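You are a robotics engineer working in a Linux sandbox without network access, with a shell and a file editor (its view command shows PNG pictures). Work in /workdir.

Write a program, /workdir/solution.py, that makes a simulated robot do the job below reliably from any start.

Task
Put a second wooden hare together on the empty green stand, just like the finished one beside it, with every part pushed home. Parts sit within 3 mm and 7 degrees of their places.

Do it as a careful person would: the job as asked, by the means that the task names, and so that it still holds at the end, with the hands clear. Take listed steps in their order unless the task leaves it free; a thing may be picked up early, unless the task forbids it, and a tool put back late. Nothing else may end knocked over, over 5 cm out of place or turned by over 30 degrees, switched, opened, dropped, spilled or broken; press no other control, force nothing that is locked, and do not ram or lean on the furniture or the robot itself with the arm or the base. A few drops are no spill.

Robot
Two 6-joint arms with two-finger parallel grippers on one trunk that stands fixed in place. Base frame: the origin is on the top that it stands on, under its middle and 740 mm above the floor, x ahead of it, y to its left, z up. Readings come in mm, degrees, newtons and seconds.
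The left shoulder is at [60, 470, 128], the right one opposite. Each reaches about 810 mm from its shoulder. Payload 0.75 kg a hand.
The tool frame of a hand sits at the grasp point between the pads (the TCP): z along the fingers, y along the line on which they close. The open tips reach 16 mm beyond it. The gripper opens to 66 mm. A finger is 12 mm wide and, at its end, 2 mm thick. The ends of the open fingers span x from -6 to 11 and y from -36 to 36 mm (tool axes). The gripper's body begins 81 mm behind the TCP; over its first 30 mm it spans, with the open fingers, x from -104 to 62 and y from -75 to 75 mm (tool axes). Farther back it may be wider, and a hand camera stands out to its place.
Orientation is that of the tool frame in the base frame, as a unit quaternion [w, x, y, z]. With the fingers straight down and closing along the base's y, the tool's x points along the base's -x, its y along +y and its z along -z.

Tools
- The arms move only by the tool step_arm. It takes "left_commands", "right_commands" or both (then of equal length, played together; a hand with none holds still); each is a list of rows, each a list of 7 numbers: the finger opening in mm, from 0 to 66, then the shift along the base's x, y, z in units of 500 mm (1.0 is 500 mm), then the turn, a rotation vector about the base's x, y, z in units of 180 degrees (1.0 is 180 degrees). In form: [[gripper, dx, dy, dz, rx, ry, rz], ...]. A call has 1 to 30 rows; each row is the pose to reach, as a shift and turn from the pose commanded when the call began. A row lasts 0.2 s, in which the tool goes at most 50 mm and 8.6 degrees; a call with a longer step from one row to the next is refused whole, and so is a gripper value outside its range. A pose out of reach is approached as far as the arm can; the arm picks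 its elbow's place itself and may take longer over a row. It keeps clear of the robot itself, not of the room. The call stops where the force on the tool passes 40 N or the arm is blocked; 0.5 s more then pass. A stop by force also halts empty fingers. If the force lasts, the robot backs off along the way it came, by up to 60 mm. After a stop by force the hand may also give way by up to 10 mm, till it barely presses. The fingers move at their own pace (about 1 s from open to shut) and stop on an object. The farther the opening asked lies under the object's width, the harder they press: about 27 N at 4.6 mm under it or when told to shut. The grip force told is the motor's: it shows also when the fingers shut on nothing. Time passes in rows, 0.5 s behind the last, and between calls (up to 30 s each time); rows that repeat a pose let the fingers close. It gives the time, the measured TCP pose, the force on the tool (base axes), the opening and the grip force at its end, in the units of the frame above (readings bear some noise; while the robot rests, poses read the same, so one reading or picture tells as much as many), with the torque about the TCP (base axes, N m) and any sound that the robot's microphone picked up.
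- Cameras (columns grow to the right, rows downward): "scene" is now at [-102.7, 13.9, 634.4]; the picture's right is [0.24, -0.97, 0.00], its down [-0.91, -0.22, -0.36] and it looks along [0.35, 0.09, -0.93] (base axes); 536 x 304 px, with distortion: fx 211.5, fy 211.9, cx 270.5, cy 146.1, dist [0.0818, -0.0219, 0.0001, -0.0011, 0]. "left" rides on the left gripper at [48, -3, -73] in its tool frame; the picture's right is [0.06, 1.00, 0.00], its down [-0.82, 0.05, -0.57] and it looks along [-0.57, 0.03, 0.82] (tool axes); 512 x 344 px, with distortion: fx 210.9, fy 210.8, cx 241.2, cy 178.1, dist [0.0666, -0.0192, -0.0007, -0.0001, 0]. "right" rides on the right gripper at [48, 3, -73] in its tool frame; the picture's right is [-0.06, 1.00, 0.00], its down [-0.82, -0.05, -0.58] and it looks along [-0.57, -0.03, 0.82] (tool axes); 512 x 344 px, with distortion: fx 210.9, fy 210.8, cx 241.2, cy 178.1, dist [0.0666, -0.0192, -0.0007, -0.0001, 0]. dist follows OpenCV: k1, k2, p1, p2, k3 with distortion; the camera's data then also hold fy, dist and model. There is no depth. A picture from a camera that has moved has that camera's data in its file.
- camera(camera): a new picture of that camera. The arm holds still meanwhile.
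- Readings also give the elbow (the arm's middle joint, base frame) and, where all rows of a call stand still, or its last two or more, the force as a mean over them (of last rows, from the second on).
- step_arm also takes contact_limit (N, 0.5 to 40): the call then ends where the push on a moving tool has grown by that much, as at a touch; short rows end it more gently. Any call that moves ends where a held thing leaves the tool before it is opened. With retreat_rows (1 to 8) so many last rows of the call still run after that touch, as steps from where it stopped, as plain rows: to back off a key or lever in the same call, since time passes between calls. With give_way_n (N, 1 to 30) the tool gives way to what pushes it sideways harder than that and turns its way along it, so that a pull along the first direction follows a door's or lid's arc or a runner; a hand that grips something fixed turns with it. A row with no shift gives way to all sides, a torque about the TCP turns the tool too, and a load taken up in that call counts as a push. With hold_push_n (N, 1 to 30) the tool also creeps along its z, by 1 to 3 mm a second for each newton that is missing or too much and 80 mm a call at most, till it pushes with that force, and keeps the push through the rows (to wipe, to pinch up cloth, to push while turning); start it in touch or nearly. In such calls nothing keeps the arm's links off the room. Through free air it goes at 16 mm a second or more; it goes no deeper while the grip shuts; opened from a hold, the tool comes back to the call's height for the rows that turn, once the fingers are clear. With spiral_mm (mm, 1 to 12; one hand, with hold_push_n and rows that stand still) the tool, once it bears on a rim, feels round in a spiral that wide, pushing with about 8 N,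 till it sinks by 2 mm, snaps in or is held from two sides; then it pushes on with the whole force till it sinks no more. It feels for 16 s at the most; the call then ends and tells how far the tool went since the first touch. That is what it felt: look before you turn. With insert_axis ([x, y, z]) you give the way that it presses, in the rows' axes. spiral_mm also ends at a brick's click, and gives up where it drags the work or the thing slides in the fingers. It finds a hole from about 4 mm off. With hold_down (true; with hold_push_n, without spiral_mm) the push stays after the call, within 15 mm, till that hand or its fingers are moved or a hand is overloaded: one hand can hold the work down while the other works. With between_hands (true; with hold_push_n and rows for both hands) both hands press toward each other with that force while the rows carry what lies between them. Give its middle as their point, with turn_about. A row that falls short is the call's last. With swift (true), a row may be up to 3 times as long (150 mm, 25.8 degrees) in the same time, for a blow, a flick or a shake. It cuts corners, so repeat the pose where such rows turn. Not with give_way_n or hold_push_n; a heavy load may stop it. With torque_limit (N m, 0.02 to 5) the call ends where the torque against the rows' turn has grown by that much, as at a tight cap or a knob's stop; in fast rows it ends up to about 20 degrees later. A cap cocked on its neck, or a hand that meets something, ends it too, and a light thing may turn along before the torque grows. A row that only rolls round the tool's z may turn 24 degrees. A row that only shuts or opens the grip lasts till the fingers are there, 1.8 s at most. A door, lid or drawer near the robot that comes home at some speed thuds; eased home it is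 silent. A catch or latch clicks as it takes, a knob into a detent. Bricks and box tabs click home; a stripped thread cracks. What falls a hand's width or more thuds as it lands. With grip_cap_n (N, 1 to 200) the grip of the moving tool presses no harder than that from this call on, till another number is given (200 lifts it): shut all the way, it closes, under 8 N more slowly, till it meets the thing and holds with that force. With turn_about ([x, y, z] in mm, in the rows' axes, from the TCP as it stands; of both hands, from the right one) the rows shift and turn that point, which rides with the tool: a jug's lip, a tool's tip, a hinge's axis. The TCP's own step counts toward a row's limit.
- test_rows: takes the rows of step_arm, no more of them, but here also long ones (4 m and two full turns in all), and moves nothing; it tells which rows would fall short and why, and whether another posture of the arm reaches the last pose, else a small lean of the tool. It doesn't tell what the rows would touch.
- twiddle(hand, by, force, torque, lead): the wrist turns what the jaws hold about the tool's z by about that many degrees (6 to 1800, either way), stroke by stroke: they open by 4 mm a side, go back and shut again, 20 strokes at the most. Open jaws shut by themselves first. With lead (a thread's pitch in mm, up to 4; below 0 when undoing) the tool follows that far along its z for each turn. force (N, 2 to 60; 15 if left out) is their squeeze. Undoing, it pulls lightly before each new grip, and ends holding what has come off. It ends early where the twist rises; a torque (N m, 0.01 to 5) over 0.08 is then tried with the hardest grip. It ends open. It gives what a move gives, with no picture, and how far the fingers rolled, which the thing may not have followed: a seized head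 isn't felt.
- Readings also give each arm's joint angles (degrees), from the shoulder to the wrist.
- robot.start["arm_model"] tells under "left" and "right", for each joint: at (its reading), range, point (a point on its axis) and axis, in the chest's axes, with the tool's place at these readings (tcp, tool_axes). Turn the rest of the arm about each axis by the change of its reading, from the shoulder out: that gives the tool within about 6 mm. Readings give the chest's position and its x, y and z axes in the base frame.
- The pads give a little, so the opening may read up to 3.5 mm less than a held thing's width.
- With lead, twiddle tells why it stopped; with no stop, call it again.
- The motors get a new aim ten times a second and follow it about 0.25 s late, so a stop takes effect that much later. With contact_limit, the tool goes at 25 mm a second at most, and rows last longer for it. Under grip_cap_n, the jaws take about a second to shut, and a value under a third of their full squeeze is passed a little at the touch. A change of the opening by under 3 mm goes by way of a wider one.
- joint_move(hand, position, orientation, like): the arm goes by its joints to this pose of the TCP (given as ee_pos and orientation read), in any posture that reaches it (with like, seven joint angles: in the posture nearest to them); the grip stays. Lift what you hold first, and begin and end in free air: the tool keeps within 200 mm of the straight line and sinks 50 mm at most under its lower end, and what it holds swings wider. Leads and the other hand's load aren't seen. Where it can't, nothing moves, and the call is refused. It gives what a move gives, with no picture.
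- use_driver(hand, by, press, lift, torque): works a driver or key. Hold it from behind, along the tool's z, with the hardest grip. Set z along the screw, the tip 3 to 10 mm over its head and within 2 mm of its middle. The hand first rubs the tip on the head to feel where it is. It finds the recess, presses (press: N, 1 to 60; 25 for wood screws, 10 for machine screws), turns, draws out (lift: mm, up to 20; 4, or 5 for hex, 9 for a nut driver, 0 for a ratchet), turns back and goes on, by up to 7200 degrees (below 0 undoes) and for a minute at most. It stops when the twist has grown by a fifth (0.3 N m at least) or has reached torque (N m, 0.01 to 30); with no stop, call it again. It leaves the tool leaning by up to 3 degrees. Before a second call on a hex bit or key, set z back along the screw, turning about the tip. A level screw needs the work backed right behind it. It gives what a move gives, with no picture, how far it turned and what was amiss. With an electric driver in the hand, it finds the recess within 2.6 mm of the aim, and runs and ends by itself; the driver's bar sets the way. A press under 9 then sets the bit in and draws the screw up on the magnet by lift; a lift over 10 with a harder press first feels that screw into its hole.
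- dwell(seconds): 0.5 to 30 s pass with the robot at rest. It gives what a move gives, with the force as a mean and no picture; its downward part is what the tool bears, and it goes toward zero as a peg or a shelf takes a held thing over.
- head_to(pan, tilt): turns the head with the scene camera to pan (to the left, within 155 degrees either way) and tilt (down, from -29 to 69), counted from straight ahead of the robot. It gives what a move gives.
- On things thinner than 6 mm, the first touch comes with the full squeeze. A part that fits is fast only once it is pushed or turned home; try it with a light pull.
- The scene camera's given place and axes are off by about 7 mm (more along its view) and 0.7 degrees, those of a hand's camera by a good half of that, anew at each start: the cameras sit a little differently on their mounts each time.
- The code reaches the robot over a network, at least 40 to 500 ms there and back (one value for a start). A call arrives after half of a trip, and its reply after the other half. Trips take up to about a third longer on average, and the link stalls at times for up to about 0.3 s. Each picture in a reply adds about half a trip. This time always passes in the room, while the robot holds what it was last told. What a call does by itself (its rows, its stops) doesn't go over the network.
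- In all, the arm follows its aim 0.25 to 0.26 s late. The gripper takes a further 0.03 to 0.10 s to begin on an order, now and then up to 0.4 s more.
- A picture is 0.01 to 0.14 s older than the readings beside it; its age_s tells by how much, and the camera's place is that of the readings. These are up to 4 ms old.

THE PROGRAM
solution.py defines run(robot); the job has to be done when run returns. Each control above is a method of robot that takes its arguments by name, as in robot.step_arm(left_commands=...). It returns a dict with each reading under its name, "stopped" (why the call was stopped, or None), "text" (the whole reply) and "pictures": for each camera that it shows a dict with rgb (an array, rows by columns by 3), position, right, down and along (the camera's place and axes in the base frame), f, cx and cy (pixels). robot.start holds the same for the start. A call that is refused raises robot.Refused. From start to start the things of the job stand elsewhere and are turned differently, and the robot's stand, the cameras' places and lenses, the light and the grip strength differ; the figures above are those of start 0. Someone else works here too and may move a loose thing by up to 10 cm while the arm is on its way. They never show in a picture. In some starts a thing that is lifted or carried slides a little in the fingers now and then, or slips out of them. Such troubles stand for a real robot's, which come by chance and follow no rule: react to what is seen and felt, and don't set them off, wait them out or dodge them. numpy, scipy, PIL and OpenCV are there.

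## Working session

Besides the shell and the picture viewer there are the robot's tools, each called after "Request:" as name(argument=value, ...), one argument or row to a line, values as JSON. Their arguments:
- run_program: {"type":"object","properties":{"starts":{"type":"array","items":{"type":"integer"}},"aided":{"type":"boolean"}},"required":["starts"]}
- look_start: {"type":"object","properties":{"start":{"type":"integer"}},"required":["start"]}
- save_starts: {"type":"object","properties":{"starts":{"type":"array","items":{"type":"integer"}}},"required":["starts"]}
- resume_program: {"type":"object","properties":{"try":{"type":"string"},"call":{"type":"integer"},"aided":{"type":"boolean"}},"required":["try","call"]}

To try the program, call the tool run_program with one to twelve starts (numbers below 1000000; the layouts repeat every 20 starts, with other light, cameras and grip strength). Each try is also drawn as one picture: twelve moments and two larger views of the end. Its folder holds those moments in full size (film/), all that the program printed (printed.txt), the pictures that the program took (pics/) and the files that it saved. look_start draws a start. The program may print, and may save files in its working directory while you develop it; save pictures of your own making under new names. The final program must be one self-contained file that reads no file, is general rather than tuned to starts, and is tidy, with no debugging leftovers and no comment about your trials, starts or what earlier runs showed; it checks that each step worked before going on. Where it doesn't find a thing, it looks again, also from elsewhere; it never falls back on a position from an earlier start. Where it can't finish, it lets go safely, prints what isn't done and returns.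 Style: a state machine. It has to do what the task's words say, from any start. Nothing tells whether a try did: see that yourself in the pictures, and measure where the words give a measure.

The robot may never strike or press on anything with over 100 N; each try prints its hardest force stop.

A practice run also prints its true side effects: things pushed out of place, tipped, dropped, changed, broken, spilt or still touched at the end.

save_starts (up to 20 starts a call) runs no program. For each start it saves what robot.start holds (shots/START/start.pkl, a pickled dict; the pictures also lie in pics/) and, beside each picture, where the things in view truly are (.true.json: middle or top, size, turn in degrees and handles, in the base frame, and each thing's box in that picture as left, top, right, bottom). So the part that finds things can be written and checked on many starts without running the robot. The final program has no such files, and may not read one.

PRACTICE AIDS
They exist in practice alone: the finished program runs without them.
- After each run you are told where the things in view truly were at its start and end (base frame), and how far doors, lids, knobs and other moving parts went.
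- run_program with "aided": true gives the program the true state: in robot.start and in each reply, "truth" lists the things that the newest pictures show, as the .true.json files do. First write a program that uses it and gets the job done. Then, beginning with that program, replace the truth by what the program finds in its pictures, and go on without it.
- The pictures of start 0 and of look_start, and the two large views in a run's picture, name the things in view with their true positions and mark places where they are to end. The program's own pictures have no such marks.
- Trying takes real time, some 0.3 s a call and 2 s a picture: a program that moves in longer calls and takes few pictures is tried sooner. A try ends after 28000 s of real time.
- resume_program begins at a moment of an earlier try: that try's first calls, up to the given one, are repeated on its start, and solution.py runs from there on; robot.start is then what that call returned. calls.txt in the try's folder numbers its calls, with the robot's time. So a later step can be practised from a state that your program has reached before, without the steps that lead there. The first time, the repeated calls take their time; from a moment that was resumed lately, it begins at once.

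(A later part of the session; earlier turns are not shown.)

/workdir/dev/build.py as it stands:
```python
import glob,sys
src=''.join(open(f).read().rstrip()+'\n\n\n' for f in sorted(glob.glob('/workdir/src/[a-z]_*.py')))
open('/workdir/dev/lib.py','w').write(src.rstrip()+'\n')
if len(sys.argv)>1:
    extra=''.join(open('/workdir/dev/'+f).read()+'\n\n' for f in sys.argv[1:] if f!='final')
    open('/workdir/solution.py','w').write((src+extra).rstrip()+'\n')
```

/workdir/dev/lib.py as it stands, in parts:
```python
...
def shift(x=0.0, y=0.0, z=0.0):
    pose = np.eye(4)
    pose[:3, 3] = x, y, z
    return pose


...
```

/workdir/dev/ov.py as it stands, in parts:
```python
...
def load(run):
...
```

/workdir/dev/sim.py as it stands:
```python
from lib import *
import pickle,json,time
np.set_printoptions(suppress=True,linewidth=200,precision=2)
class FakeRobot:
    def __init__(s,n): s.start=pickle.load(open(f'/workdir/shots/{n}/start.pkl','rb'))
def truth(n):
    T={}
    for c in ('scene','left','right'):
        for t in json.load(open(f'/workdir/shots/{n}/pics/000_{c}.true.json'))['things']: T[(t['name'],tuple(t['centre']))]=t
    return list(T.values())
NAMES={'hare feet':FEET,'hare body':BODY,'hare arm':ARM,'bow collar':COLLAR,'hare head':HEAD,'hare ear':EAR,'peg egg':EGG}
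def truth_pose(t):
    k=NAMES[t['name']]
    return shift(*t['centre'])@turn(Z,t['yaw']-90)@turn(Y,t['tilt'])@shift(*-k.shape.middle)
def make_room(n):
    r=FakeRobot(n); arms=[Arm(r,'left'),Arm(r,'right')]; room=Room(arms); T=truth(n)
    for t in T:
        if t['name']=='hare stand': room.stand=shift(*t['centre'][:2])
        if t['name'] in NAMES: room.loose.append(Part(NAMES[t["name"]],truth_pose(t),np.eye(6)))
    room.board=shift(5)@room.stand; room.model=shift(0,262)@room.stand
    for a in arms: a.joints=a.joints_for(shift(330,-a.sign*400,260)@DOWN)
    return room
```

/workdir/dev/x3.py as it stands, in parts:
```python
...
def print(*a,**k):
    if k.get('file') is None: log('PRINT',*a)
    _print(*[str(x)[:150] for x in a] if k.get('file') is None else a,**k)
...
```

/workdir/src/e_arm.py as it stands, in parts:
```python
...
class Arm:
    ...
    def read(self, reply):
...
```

```bash
cd /workdir; cat src/c_parts.py; cat dev/pl3.py dev/rr.py dev/pl1.py
```

```text
# ---------------------------------------------------------------- the robot's own shapes
# The hand frame has the tool's axes, and its origin midway between the fingertips.

DOWN = turn(Y, 180)
WRIST = Shape([(piece, BLACK) for piece in (
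    box(-33, 20, -76, 76, -118, -94), box(20, 58, -24, 24, -128, -80),
    box(-107, -33, -32, 32, -158, -108), box(-50, 35, -40, 40, -250, -118))])
FOREARM_SHAPE = Shape([(prism(circle(48, 8), -20, 330)[:, [2, 0, 1]], BLACK)])
TRUNK = Shape([(piece, BLACK) for piece in (
    prism(circle(48, 16), 0, 46), prism(circle(34, 12), 46, 108),
    np.vstack([level(circle(24, 8), 108), level(circle(24, 8) - [130, 0], 600)]))])
ARM_BASE = Shape([(prism(circle(115, 12), 0, 30), BLACK), (prism(circle(70, 12), 30, 190), BLACK)])


@lru_cache(256)
def fingers(opening):
    """The tapered ends of both fingers, and their roots."""
    def section(side, z, x0, x1, inner, outer):
        return [[x, side * (opening / 2 + y), z] for x in (x0, x1) for y in (inner, outer)]

    ends, roots = [], []
    for side in (1, -1):
        waist = section(side, -45, -21.2, 14, 4.2, 21.3)
        ends.append((section(side, 0, -5, 5, 0, 1.7) + waist, BLACK))
        roots.append((waist + section(side, -58, -33, 25, 5, 31) + section(side, -95, -33, 25, 6, 32), BLACK))
    return Shape(ends), Shape(roots)


def hand_shapes(hand, opening):
    return [(shape, hand) for shape in (*fingers(round(opening, 1)), WRIST)]


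# ---------------------------------------------------------------- the things of the job
# A part's frame has x to the hare's front, y to its left and z up, as the part sits in the hare.

BOARD_TOP, STAND_TOP = 6.0, 22.0
RACK_SLOTS = shift(-45, 108, 19), shift(-45, 160, 19)
ANY_LEAN = range(-135, 136, 15)


@dataclass(eq=False)
class Grasp:
    hand: np.ndarray
    width: float
    cost: float


@dataclass(eq=False)
class Kind:
    name: str
    shape: Shape
    seats: list                     # its places in the stand's frame
    travel: float                   # how far it slides on or in
    grasps: list
    rests: list                     # sides that may face up, each with the cost of setting it down so
    joint: tuple = (0, 0, 0)        # the point that enters first
    way: tuple = (0, 0, -1)         # the direction in which it goes home
    turns: int = 1                  # how many turns about z fill a seat alike

    def __post_init__(self):
        self.paint, self.way = self.shape.pieces[0].paint, np.array(self.way, float)
        self.grasps = [grasp for grasp in self.grasps
                       if clearance(hand_shapes(grasp.hand, grasp.width + 3), [(self.shape, np.eye(4))], 1) > 0.8]


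def hole(x, y, z, length, width=None, facing=Z):
    return level(rectangle(x, y, length, width), z), DARK, facing, 0


def grasps(centre, across, width, depth, best_lean, leans, cost=0.0):
    """Grasps that close along a line and come from above, leaning about that line.

    The fingertips reach depth beyond the centre. A negative lean lowers the hand's camera.
    """
    result = []
    for closing in (across, -across):
        upright = frame(np.c_[np.cross(Z, closing), closing, -Z], centre)
        result += [Grasp(upright @ turn(Y, lean) @ shift(z=depth), width, cost + min(((lean - best_lean) / 30) ** 2, 8))
                   for lean in leans]
    return result


def spins(count):
    return [turn(Z, 360 * k / count) for k in range(count)]


def rolled(angles, cost=np.inf):
    """The rests of a round thing that lies on its side."""
    return [(turn(Z, angle)[:3, 0], cost) for angle in angles]


def make_stand():
    plate = prism(rounded(-48, 48, -60, 60, (30, 30, 24, 24)), BOARD_TOP, STAND_TOP)
    return Shape([(plate, GREEN), (peg(12, 12, STAND_TOP, 47, x=-10), WOOD)], [hole(20, 39.1, STAND_TOP, 8.5)])


def make_board():
    rack = rectangle(-45, 134, 26, 84)
    holders = (45, 168, 26, 32, 8.5, 8.5), (45, 112.5, 30, 24, 17.6, 9.5), (-6, -266.5, 30, 24, 17.6, 9.5)
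    blocks = [(prism(outline, BOARD_TOP, 19), WOOD) for outline in (rack, *(rectangle(*h[:4]) for h in holders))]
    slots = [(level(rectangle(*h[:2], *h[4:]), 19), DARK, Z, k) for k, h in enumerate(holders, 2)]
    return Shape([(box(-95, 95, -330, 330, 0, BOARD_TOP), GREY), *blocks], slots)


def make_feet():
    toe = rounded(13.5, 46, 3, 21, (8.4, 0.5, 0.5, 8.4), 4)
    outlines = [rounded(-15, 13.5, -21, 21, (0.5, 6.6, 6.6, 0.5), 4), toe, toe * [1, -1]]
    shape = Shape([(slab(part, 0, 9, 0.5), WHITE) for part in outlines], [hole(0, 0, 9, 12), hole(0, 0, 0, 12, facing=-Z)])
    holds = [grasp for x, cost in ((2, 0), (12, 0.7), (24, 2), (34, 3))
             for z, extra in ((1.8, 0), (3.5, 0.7), (5, 2))
             for grasp in grasps((x, 0, z), Y, 42, 0, 0, range(-45, 46, 15), cost + extra)]
    return Kind("feet", shape, [shift(-10, 0, 22)], 25, holds, [(Z, 0)])


def make_body():
    trunk = barrel((0, 6, 16, 28, 40, 50, 58, 64), (16.9, 22.75, 26.5, 27.2, 25.75, 22.75, 18, 11.7), 15, 40)
    trunk[:, 1] = trunk[:, 1].clip(-22, 22)
    y, z = (circle(1, 20) * [10.7, 12.2] + [0, 27.6]).T
    belly = np.c_[np.sqrt((27.1 - 0.0075 * (z - 25.5) ** 2) ** 2 - y ** 2), y, z]
    sides = [(level(rectangle(0, 42, 8), 22 * side)[:, [0, 2, 1]], DARK, side * Y, 0) for side in (1, -1)]
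    shape = Shape([(trunk, BROWN), (peg(10, 10, 64, 84), WOOD), (ball((-28, 0, 16), 8.05, 20), WHITE)],
                  [hole(0, 0, 0, 12, facing=-Z), (belly, WHITE, unit(belly * [1, 1, 0]), 0), *sides])
    holds = grasps((0, 0, 36), Y, 44, 8, -15, ANY_LEAN)
    for angle in range(-30, 31, 15):
        holds += grasps((0, 0, 33), turn(Z, angle)[:3, 0], 54, 5, 0, ANY_LEAN, 4)
    rests = [(Z, 0), (Y, 1), (-Y, 1), (-X, 3)] + rolled((0, 45, 135, 225, 315))
    return Kind("body", shape, [shift(-10, 0, 31)], 16, holds, rests)


def make_collar():
    wing = np.array([[x, y, side * z] for x in (13.5, 20.9) for y, z in ((0, 1.2), (13, 3.75)) for side in (1, -1)])
    shape = Shape([(piece, RED) for piece in (slab(circle(15), -4, 4, 1), wing, wing * [1, -1, 1], ball((19.8, 0, 0), 3))],
                  [hole(0, 0, 4, 10), hole(0, 0, -4, 10, facing=-Z)])
    holds = [grasp for angle in (0, -15, 15) for z, extra in ((-2.3, 0), (-1, 0.7), (0.5, 2))
             for grasp in grasps((0, 0, z), turn(Z, angle)[:3, 1], 30, 0, 0, range(-45, 46, 15), extra + abs(angle) / 8)]
    holds += [grasp for z, extra in ((-2.3, 3), (-1, 4)) for grasp in grasps((3, 0, z), X, 36, 0, 0, range(-45, 46, 15), extra)]
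    return Kind("collar", shape, [shift(-10, 0, 99)], 20, holds, [(Z, 0)], (0, 0, -4))


def make_head():
    pieces = [(barrel(np.linspace(0, 34, 5), (14.5, 21.35, 22.8, 21.55, 15.95), 11, 40), BROWN),
              (ball((22.3, 0, 15), 2.9), PINK)]
    for side in (1, -1):
        pieces += [(ball((20.9, 3.8 * side, 10.7), np.array([2.8, 5.3, 3.7])), WHITE),
                   (ball((20.1, 8.7 * side, 22), np.array([1.85, 1.85, 2.4])), DARK)]
    shape = Shape(pieces, [hole(0, 0, 0, 10, facing=-Z), hole(0, 9.5, 34, 6, 8), hole(0, -9.5, 34, 6, 8)])
    holds = [grasp for angle in range(-45, 46, 15)
             for grasp in grasps((0, 0, 18), turn(Z, angle)[:3, 1], 46, 8, -15, ANY_LEAN, abs(angle) / 45)]
    holds += [grasp for angle in (-30, 0, 30) for grasp in grasps((1, 0, 18), turn(Z, angle)[:3, 0], 48, 6, 0, ANY_LEAN, 8)]
    rests = [(Z, 0), (-Z, 1), (X, 6)] + rolled(range(60, 360, 60))
    return Kind("head", shape, [shift(-10, 0, 103)], 12, holds, rests)


def make_ear():
    def leaf(profile):
        return np.array(profile + [(-y, z) for y, z in profile[::-1]])

    blade = leaf([(5.8, 0), (7.95, 25), (7.5, 32), (2.7, 50.1), (0.7, 52)])
    inside = leaf([(2.1, 7.7), (4.5, 27.2), (3.8, 33), (0.9, 44.6)])
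    shape = Shape([(slab(blade, -2.95, 2.95, 0.6)[:, [2, 0, 1]], BROWN), (peg(5.8, 8, 0, -11), WOOD)],
                  [(level(inside, 3)[:, [2, 0, 1]], PINK, X, 0)])
    holds = grasps((0, 0, 28), X, 6, 8, -15, range(-60, 61, 15)) + grasps((0, 0, 28), Y, 16, 8, -15, range(-60, 61, 15), 1)
    for x in (-2, 2):
        holds += grasps((x, 0, 28), Y, 16, 0, 0, [lean for lean in ANY_LEAN if abs(lean) > 15], 3)
    return Kind("ear", shape, [shift(-10, -9.5, 137), shift(-10, 9.5, 137)], 11, holds, [(X, 0), (-X, 0)], (0, 0, -11))


def make_arm():
    plate = rounded(-8.55, 8.55, -30.8, 9, (8, 8, 4.6, 4.6), 4)
    plate[:, 0] *= np.interp(plate[:, 1], (-26, 1), (0.925, 1))
    shape = Shape([(slab(plate, 0, 8.8, 0.6)[:, [0, 2, 1]], BROWN), (peg(8, 8, 0, -12)[:, [0, 2, 1]], WOOD)])
    leans = [side * lean for side in (1, -1) for lean in (40, 45, 50, *range(60, 151, 15))]
    holds = grasps((0, 4.4, -25), Y, 9, 2, 0, leans, 4)
    for y, side in ((6, 1), (4, -1)):
        for grasp in grasps((0, y, -7), X, 17, 0, 0, range(-75, 76, 15)):
            outward = np.degrees(np.arcsin(-grasp.hand[1, 2]))
            if (outward + 1) * side > 0:
                holds.append(Grasp(grasp.hand, grasp.width, min(((outward - 30) / 30) ** 2, 3) + (grasp.hand[1, 0] < 0)))
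    seats = [shift(-10, 22, 73), shift(-10, -22, 73) @ turn(Z, 180)]
    rests = [(Z, 2), (X, 0), (-X, 0), (-Y, 0), (Y + 0.45 * Z, 0)]
    return Kind("arm", shape, seats, 12, holds, rests, (0, -12, 0), (0, -1, 0))


def make_egg_peg():
    """The egg's peg, with the creases between its faces as marks."""
    crease = [[4, 4, 0], [4, 4, -9.5], [3.999, 4, -9.5]]
    return Shape([(np.vstack([prism(rectangle(0, 0, 8), 0, -9.5), level(rectangle(0, 0, 7), -10)]), WOOD)],
                 [(carry(spin, crease), OAK, spin[:3, :3] @ unit(X + Y), 0) for spin in spins(4)])


def make_egg():
    profile = CubicSpline((0, 3.3, 8.4, 15, 21.7, 28.4, 33.4), np.square((5.9, 9.7, 12, 12.95, 11.85, 8.6, 2)))
    bands = (0, 1.5, 4, 7, 10.7), (10.7, 13.1), (13.1, 16, 19), (19, 21.2), (21.2, 24, 26.5, 28.8, 30.8, 32.2, 33.1, 33.4)
    pieces = [(turned(band, np.sqrt(profile(band)), 28), (BLUE, WHITE)[k % 2]) for k, band in enumerate(bands)]
    shape = Shape(pieces + [(EGG_PEG.points[EGG_PEG.pieces[0].corners], WOOD)])
    holds = [grasp for angle in range(0, 180, 15)
             for grasp in grasps((0, 0, 15), turn(Z, angle)[:3, 1], 26, 7, -30, (-120, -90, *range(-60, 61, 15), 90, 120))]
    rests = [(Z, 2)] + rolled((0,), 10) + rolled((30, 60))
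    return Kind("egg", shape, [shift(20, 39, 21.7)], 10, holds, rests, (0, 0, -10), turns=4)


STAND, BOARD, EGG_PEG = make_stand(), make_board(), make_egg_peg()
FEET, EGG, BODY, ARM, COLLAR, HEAD, EAR = KINDS = (
    make_feet(), make_egg(), make_body(), make_arm(), make_collar(), make_head(), make_ear())
NEEDS = {BODY: FEET, ARM: BODY, COLLAR: BODY, HEAD: COLLAR, EAR: HEAD}
HOSTS = {ARM: BODY, COLLAR: BODY, HEAD: BODY, EAR: HEAD}
EGG_SHELL = Shape([(EGG.shape.points[piece.corners], piece.paint) for piece in EGG.shape.pieces[:-1]])
UNKNOWN_PART = Shape([(prism(circle(32, 12), 0, 90), BROWN)])


def assembly(fitted):
    """The stand with these seats filled: pairs of a kind and the number of its seat."""
    return joined([(STAND, np.eye(4))] + [(kind.shape, kind.seats[number]) for kind, number in fitted])


FINISHED_HARE = assembly([(kind, number) for kind in KINDS for number in range(len(kind.seats))])


def pokes():
    """Poses of the shut hand, in an arm's frame, in which the fingertips touch the arm's outer face."""
    hands = [shift(z=-5) @ turn(Z, swing) @ turn(X, -lean) @ DOWN @ spin
             for swing in (-30, 0, 30) for lean in (45, 60) for spin in spins(4)]
    return [Grasp(shift(y=ARM.shape.high[1] - carry(hand, fingers(0)[0].points)[:, 1].min()) @ hand, 0, 0) for hand in hands]
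from rr import *
for run,call,name,near in [('020_start23',680,'body',(2,-199)),('020_start32',295,'body',(33,-202)),('020_start25',359,'arm',(72,-94)),('020_start26',324,'arm',(104,52)),('020_start28',550,'arm',(63,-20)),('020_start23',680,'arm',(74,-116))]:
    D,room=room_of(run,call)
    part=min((p for p in room.loose if p.kind.name==name),key=lambda p:norm(p.middle[:2]-near))
    print('==',run,name,part.middle,'axes x',part.pose[:3,0],'y',part.pose[:3,1],'z',part.pose[:3,2],'low',carry(part.pose,part.kind.shape.points)[:,2].min().round(1))
    print('   others',[(p.kind.name,p.middle.round()) for p in room.loose if p is not part and norm(p.middle-part.middle)<150], 'stand',room.stand[:2,3])
    pl=Planner(room,part,spots_of(room,part),[])
    why=Counter()
    for arm,g in pl.holds:
        hand=part.pose@g.hand
        if hand[2,2]>-.4: why['tilt']+=1; continue
        if np.isinf(pl.awkwardness(arm,hand,hand@shift(z=-APPROACH),shift(z=30)@hand)): why['reach '+arm.side]+=1; continue
        op=min(g.width+7,66)
        as_read = hand @ inverse(arm.tool(arm.joints_for(hand)) @ TOOL_TO_HAND)
        floor=clearance(hand_shapes(hand,op),pl.obstacles[:2],2); S=arm.shapes(arm.joints_for(hand),op)[:4]
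        print('  ',arm.side[0],g.width,'z',hand[:3,2],'x',hand[:3,0],f'floor {floor:.1f} tips {clearance(S[:1],pl.obstacles[2:],8):.1f} rest',[round(clearance([s],pl.obstacles,14)) for s in S[1:]],f'trunk {clearance(S,[(TRUNK,as_read)],8):.1f} -> {pl.taking(arm,g)[0]:.1f}')
    print('  ',why, pl.first_grip() is not None)
"""room_of(run,call): the room as the program knew it"""
from ov import *
import time
def room_of(run,call,pictures=None):
    D=load(run)
    class R: pass
    r=R(); r.start=dict(D['start']); r.start['pictures']={s:dict(rgb=np.zeros((8,8,3),np.uint8),f=1,cx=1,cy=1,right=T[:3,0],down=T[:3,1],along=T[:3,2],position=T[:3,3]) for s,T in {s:D['pics'][i]['pose'] for i,s in enumerate(('left','right'))}.items()}
    arms=[Arm(r,'left'),Arm(r,'right')]; room=Room(arms)
    for a in arms: a.offsets,a.mount,a.camera_to_hand=D['cal'][a.side]; a.joints=a.rest
    F=[f for f in D['fits'] if f['call']<=call and f['pose'] is not None]
    hare=[f for f in F if f['tag']=='hare']
    room.board,room.model=D['board'],D['model']; room.stand=levelled(hare[-1]['pose']) if hare else D['stand']
    fitted=hare[-1]['name'] if hare and isinstance(hare[-1]['name'],tuple) else ()
    room.set_fitted([(BYNAME[k],n) for k,n in fitted])
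    for f in F:
        if f['tag']=='id' and f['score']>.22 and f['count']>40:
            p=Part(BYNAME[f['name']],f['pose'],np.eye(6))
            room.loose=[q for q in room.loose if norm(q.middle-p.middle)>15 or q.kind is not p.kind]
            if all(norm(q.middle-p.middle)>15 for q in room.loose): room.loose.append(p)
    return D,room
def spots_of(room,part):
    spots=[]; things=room.things(part)+room.fixtures(); holders=carry(room.board,[p.middle for p in BOARD.pieces[1:]])
    for x,y in product((-135,-45,45,135),range(-220,221,40)):
        spot=carry(room.board,[x,y,0]); gap=min(clearance([(UNKNOWN_PART,shift(*spot))],things,60),norm(holders-spot).min()-50)
        if spot[0]<360 and gap>10: spots.append((abs(spot[1])/4-gap,spot))
    return [s for _,s in sorted(spots,key=itemgetter(0))[:6]]
from sim import *
import sys
def spots_of(room,part):
    spots=[]; things=room.things(part)+room.fixtures(); holders=carry(room.board,[p.middle for p in BOARD.pieces[1:]])
    for x,y in product((-135,-45,45,135),range(-220,221,40)):
        spot=carry(room.board,[x,y,0]); gap=min(clearance([(UNKNOWN_PART,shift(*spot))],things,60),norm(holders-spot).min()-50)
        if spot[0]<360 and gap>10: spots.append((abs(spot[1])/4-gap,spot))
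    return [s for _,s in sorted(spots,key=itemgetter(0))[:6]]
def desc(arm,hand):
    return f"{arm.side[0]} z{np.round(hand[:3,2],2)} y{np.round(hand[:3,1],2)}"
for n in map(int,sys.argv[1:]):
    room=make_room(n); print('== layout',n,room.stand[:2,3])
    for p in room.loose: p.pose=p.pose if p.kind is EAR else room.laid(p.kind.shape,p.pose)
    for kind in KINDS:
      for _ in kind.seats:
        part=sorted((p for p in room.loose if p.kind is kind),key=lambda p:p.pose[2,2])[0]
        line=f'{kind.name:6s} {np.round(part.middle)} t{angle_between(part.pose[:3,2],Z):.0f}'
        for rep in range(4):
            t=time.time(); pl=Planner(room,part,spots_of(room,part),[]); g=pl.first_grip()
            if not g: line+=' NO GRIP'; break
            arm,grasp,opening=g; part.in_hand=inverse(grasp.hand); part.width=grasp.width
            target,pose=pl.destination(arm,grasp,True); part.in_hand=None
            line+=f' | {arm.side[0]} w{grasp.width:.0f} g{grasp.cost:.1f} take{pl.taking(arm,grasp)[0]:.1f} '
            if target: line+=f'seat{pl.seating(arm,grasp)[0]:.1f} {time.time()-t:.0f}s'; break
            if pose is None: line+='NO DEST'; break
            part.pose=pose; line+=f'-> {np.round(part.middle)} t{angle_between(pose[:3,2],Z):.0f} {time.time()-t:.0f}s'
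        print(line,flush=True)
        room.loose.remove(part); room.set_fitted(room.fitted+[(kind,target[0] if target else room.free_seats(kind)[0])])
```

```bash
cd /workdir/dev; export OMP_NUM_THREADS=1; python build.py; (time python pl3.py 2>&1 | grep -v '^   [lr] ' ) > a.log 2>&1 &
cd /workdir/dev; (time python pl1.py 3 5 6 8 12 16 18) > pa.log 2>&1; wait; cat a.log; cat pa.log
```

```text
== 020_start23 body [   4.88 -198.5    28.71] axes x [ 0.22 -0.16 -0.96] y [ 0.49 -0.84  0.25] z [-0.84 -0.52 -0.1 ] low -1.2
   others [('arm', array([  76., -116.,   20.]))] stand [191.32  25.44]
   Counter({'tilt': 328, 'reach left': 20, 'reach right': 11}) True
== 020_start32 body [  34.86 -200.92   30.23] axes x [ 0.07  0.27 -0.96] y [ 0.12 -0.96 -0.26] z [-0.99 -0.1  -0.1 ] low 0.3
   others [] stand [185.75  72.82]
   Counter({'tilt': 328, 'reach left': 18, 'reach right': 5}) True
== 020_start25 arm [ 73.18 -94.83   9.63] axes x [-0.01  0.03 -1.  ] y [-0.18 -0.98 -0.03] z [-0.98  0.18  0.02] low 1.0
   others [('collar', array([ 171., -179.,   10.]))] stand [194.21  28.47]
   Counter({'tilt': 80, 'reach left': 8}) True
== 020_start26 arm [106.54  52.59   7.5 ] axes x [-0.02 -0.03 -1.  ] y [-0.01 -1.    0.03] z [-1.    0.01  0.02] low -0.7
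   others [('ear', array([201., 131.,  39.])), ('body', array([ 98., 147.,  41.]))] stand [241.12  16.74]
   Counter({'tilt': 80, 'reach right': 1}) True
== 020_start28 arm [ 58.72 -18.71   8.39] axes x [0.03 0.01 1.  ] y [-0.18  0.98 -0.  ] z [-0.98 -0.18  0.03] low -0.1
   others [] stand [186.62  16.93]
   Counter({'tilt': 80}) False
== 020_start23 arm [  75.7  -116.46   19.73] axes x [ 0.44 -0.9   0.  ] y [0.9  0.44 0.  ] z [-0.  0.  1.] low -0.2
   others [('collar', array([ 199., -101.,    9.])), ('body', array([   5., -199.,   29.]))] stand [191.32  25.44]
   Counter({'tilt': 56, 'reach left': 16, 'reach right': 4}) True

real	1m30.676s
user	1m30.188s
sys	0m0.259s
== layout 3 [190.  20.]
feet   [294.  74.  15.] t10 | l w42 g0.0 take0.0 seat0.0 0s
egg    [327. -34.  22.] t0 | l w26 g0.0 take0.0 seat0.0 0s
body   [   2. -199.   30.] t96 | r w44 g6.2 take0.2 -> [330.  -0.  32.] t90 14s | l w44 g1.0 take0.0 -> [330.   0.  42.] t0 2s | l w44 g0.0 take0.0 seat0.0 0s
arm    [ 218. -342.    8.] t89 | r w9 g5.8 take1.0 -> [330.   0.  20.] t0 4s | r w17 g0.0 take0.0 seat0.2 0s
arm    [  74. -116.   20.] t0 | l w17 g0.0 take0.0 seat0.3 0s
collar [ 198. -102.   10.] t0 | r w30 g0.0 take1.0 seat0.0 1s
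head   [ 305. -259.   22.] t14 | r w46 g0.0 take0.0 seat0.0 0s
ear    [150. 128.  39.] t0 | l w6 g0.0 take0.0 seat0.0 0s
ear    [150. 180.  39.] t0 | l w6 g0.2 take0.0 seat0.0 0s
Traceback (most recent call last):
  File "/workdir/dev/pl1.py", line 12, in <module>
    room=make_room(n); print('== layout',n,room.stand[:2,3])
  File "/workdir/dev/sim.py", line 20, in make_room
    room.board=shift(5)@room.stand; room.model=shift(0,262)@room.stand
               ~~~~~~~~^~~~~~~~~~~
ValueError: matmul: Input operand 1 does not have enough dimensions (has 0, gufunc core with signature (n?,k),(k,m?)->(n?,m?) requires 1)

real	0m24.436s
user	0m23.966s
sys	0m0.167s
```

```bash
cd /workdir/dev; cat sim.py; ls ../shots; python - <<'E'
import json,glob
for n in (5,):
    for f in glob.glob(f'../shots/{n}/**/*.true.json',recursive=True):
        print(f); 
        d=json.load(open(f))
        print([ (t.get('name'),t.get('middle') or t.get('top')) for t in (d if isinstance(d,list) else d.get('things',[]))][:30])
E
```

```text
from lib import *
import pickle,json,time
np.set_printoptions(suppress=True,linewidth=200,precision=2)
class FakeRobot:
    def __init__(s,n): s.start=pickle.load(open(f'/workdir/shots/{n}/start.pkl','rb'))
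def truth(n):
    T={}
    for c in ('scene','left','right'):
        for t in json.load(open(f'/workdir/shots/{n}/pics/000_{c}.true.json'))['things']: T[(t['name'],tuple(t['centre']))]=t
    return list(T.values())
NAMES={'hare feet':FEET,'hare body':BODY,'hare arm':ARM,'bow collar':COLLAR,'hare head':HEAD,'hare ear':EAR,'peg egg':EGG}
def truth_pose(t):
    k=NAMES[t['name']]
    return shift(*t['centre'])@turn(Z,t['yaw']-90)@turn(Y,t['tilt'])@shift(*-k.shape.middle)
def make_room(n):
    r=FakeRobot(n); arms=[Arm(r,'left'),Arm(r,'right')]; room=Room(arms); T=truth(n)
    for t in T:
        if t['name']=='hare stand': room.stand=shift(*t['centre'][:2])
        if t['name'] in NAMES: room.loose.append(Part(NAMES[t["name"]],truth_pose(t),np.eye(6)))
    room.board=shift(5)@room.stand; room.model=shift(0,262)@room.stand
    for a in arms: a.joints=a.joints_for(shift(330,-a.sign*400,260)@DOWN)
    return room
0
1
10
11
12
13
14
15
16
17
18
19
2
3
4
5
6
7
8
9
../shots/5/pics/000_scene.true.json
[('hare feet', None), ('hare body', None), ('hare arm', None), ('hare arm', None), ('bow collar', None), ('hare head', None), ('hare ear', None), ('hare ear', None), ('peg egg', None), ('finished wooden hare', None)]
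../shots/5/pics/000_right.true.json
[('hare feet', None), ('hare body', None), ('hare arm', None), ('hare arm', None), ('bow collar', None), ('hare head', None), ('hare ear', None), ('hare ear', None), ('peg egg', None), ('finished wooden hare', None)]
../shots/5/pics/000_left.true.json
[('hare feet', None), ('hare body', None), ('hare arm', None), ('hare arm', None), ('bow collar', None), ('hare head', None), ('hare ear', None), ('hare ear', None), ('peg egg', None), ('finished wooden hare', None)]
```

```bash
cd /workdir/dev; export OMP_NUM_THREADS=1; python - <<'E'
import re
s=open('sim.py').read()
s=s.replace("    room.board=shift(5)@room.stand;","    if room.stand is None: room.stand=shift(0,-262)@shift(*[t for t in T if t['name']=='finished wooden hare'][0]['centre'][:2])\n    room.board=shift(5)@room.stand;")
open('sim.py','w').write(s)
s=open('pl3.py').read()
s=re.sub(r"for run,call,name,near in \[.*\]:","for run,call,name,near in [('020_start28',550,'arm',(63,-20))]:",s)
open('pl4.py','w').write(s)
E
(python pl1.py 5 6 8 12 16 18 > pa.log 2>&1 &) ; python pl4.py | cut -c1-170 | sort -t'>' -k2 | head -70
```

```text
   Counter({'tilt': 80}) False
   others [] stand [186.62  16.93]
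== 020_start28 arm [ 58.72 -18.71   8.39] axes x [0.03 0.01 1.  ] y [-0.18  0.98 -0.  ] z [-0.98 -0.18  0.03] low -0.1
   l 9 z [ 0.22  0.04 -0.97] x [-0.96 -0.18 -0.23] floor 2.0 tips -1.0 rest [-10, -30, -9] trunk -29.3 -> inf
   l 9 z [ 0.22  0.04 -0.97] x [0.96 0.18 0.23] floor 2.0 tips -4.9 rest [-17, -22, -20] trunk -20.8 -> inf
   l 9 z [ 0.46  0.08 -0.88] x [-0.87 -0.16 -0.47] floor 2.0 tips -8.9 rest [-30, -37, -42] trunk -42.4 -> inf
   l 9 z [ 0.46  0.08 -0.88] x [0.87 0.16 0.47] floor 2.0 tips -12.7 rest [-28, -39, -38] trunk -39.0 -> inf
   l 9 z [ 0.61  0.11 -0.79] x [-0.77 -0.15 -0.62] floor 2.0 tips -13.4 rest [-24, -34, -44] trunk -42.4 -> inf
   l 9 z [ 0.61  0.11 -0.79] x [0.77 0.15 0.62] floor 2.0 tips -18.6 rest [-28, -30, -36] trunk -39.6 -> inf
   l 9 z [ 0.67  0.12 -0.73] x [-0.72 -0.13 -0.68] floor 2.0 tips -16.3 rest [-25, -30, -33] trunk -40.9 -> inf
   l 9 z [ 0.73  0.13 -0.67] x [-0.66 -0.12 -0.74] floor 2.0 tips -19.9 rest [-28, -27, -21] trunk -28.6 -> inf
   l 9 z [-0.03 -0.01 -1.  ] x [ 0.98  0.18 -0.03] floor 2.0 tips 2.9 rest [4, -24, 14] trunk -24.9 -> inf
   l 9 z [-0.03 -0.01 -1.  ] x [-0.98 -0.18  0.03] floor 2.0 tips 8.0 rest [7, -20, 14] trunk -16.4 -> inf
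   l 9 z [-0.29 -0.06 -0.96] x [ 0.94  0.17 -0.29] floor 2.0 tips 8.0 rest [14, -16, 14] trunk -15.2 -> inf
   l 9 z [-0.29 -0.06 -0.96] x [-0.94 -0.17  0.29] floor 2.0 tips 8.0 rest [14, -25, 14] trunk 5.7 -> inf
   l 9 z [-0.52 -0.1  -0.85] x [ 0.83  0.15 -0.53] floor 2.0 tips 8.0 rest [11, -21, 14] trunk 8.0 -> inf
   l 9 z [-0.52 -0.1  -0.85] x [-0.83 -0.15  0.53] floor 2.0 tips 8.0 rest [5, -25, 14] trunk 8.0 -> inf
   l 9 z [-0.72 -0.13 -0.68] x [ 0.67  0.12 -0.73] floor 2.0 tips 8.0 rest [-5, -37, 7] trunk 8.0 -> inf
   l 9 z [-0.72 -0.13 -0.68] x [-0.67 -0.12  0.73] floor -2.5 tips 8.0 rest [-7, -36, 11] trunk 8.0 -> inf
   l 9 z [-0.87 -0.16 -0.47] x [ 0.46  0.08 -0.88] floor -6.8 tips 8.0 rest [-7, -34, 14] trunk 8.0 -> inf
   l 9 z [-0.87 -0.16 -0.47] x [-0.46 -0.08  0.88] floor -24.5 tips 8.0 rest [-12, -33, 14] trunk 8.0 -> inf
   r 9 z [ 0.22  0.04 -0.97] x [-0.96 -0.18 -0.23] floor 2.0 tips -1.0 rest [-10, -30, -17] trunk -26.3 -> inf
   r 9 z [ 0.22  0.04 -0.97] x [0.96 0.18 0.23] floor 2.0 tips -4.9 rest [-17, -22, -18] trunk -27.6 -> inf
   r 9 z [ 0.46  0.08 -0.88] x [-0.87 -0.16 -0.47] floor 2.0 tips -8.9 rest [-30, -37, -32] trunk -39.1 -> inf
   r 9 z [ 0.46  0.08 -0.88] x [0.87 0.16 0.47] floor 2.0 tips -12.7 rest [-28, -39, -32] trunk -37.4 -> inf
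   r 9 z [ 0.61  0.11 -0.79] x [-0.77 -0.15 -0.62] floor 2.0 tips -13.4 rest [-24, -34, -21] trunk -32.9 -> inf
   r 9 z [ 0.61  0.11 -0.79] x [0.77 0.15 0.62] floor 2.0 tips -18.6 rest [-28, -30, -15] trunk -29.9 -> inf
   r 9 z [ 0.67  0.12 -0.73] x [-0.72 -0.13 -0.68] floor 2.0 tips -16.3 rest [-25, -30, -6] trunk -31.6 -> inf
   r 9 z [ 0.73  0.13 -0.67] x [-0.66 -0.12 -0.74] floor 2.0 tips -19.9 rest [-28, -27, 9] trunk -29.5 -> inf
   r 9 z [-0.03 -0.01 -1.  ] x [ 0.98  0.18 -0.03] floor 2.0 tips 2.9 rest [4, -24, 14] trunk -24.7 -> inf
   r 9 z [-0.03 -0.01 -1.  ] x [-0.98 -0.18  0.03] floor 2.0 tips 8.0 rest [7, -20, 14] trunk -20.3 -> inf
   r 9 z [-0.29 -0.06 -0.96] x [ 0.94  0.17 -0.29] floor 2.0 tips 8.0 rest [14, -16, 14] trunk -19.7 -> inf
   r 9 z [-0.29 -0.06 -0.96] x [-0.94 -0.17  0.29] floor 2.0 tips 8.0 rest [14, -25, 14] trunk 1.3 -> inf
   r 9 z [-0.52 -0.1  -0.85] x [ 0.83  0.15 -0.53] floor 2.0 tips 8.0 rest [11, -21, 14] trunk 8.0 -> inf
   r 9 z [-0.52 -0.1  -0.85] x [-0.83 -0.15  0.53] floor 2.0 tips 8.0 rest [5, -25, 14] trunk 8.0 -> inf
   r 9 z [-0.72 -0.13 -0.68] x [ 0.67  0.12 -0.73] floor 2.0 tips 8.0 rest [-5, -37, 9] trunk 8.0 -> inf
   r 9 z [-0.72 -0.13 -0.68] x [-0.67 -0.12  0.73] floor -2.5 tips 8.0 rest [-7, -36, 11] trunk 8.0 -> inf
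   r 9 z [-0.87 -0.16 -0.47] x [ 0.46  0.08 -0.88] floor -6.8 tips 8.0 rest [-7, -34, 14] trunk 8.0 -> inf
   r 9 z [-0.87 -0.16 -0.47] x [-0.46 -0.08  0.88] floor -24.5 tips 8.0 rest [-12, -33, 14] trunk 8.0 -> inf
```

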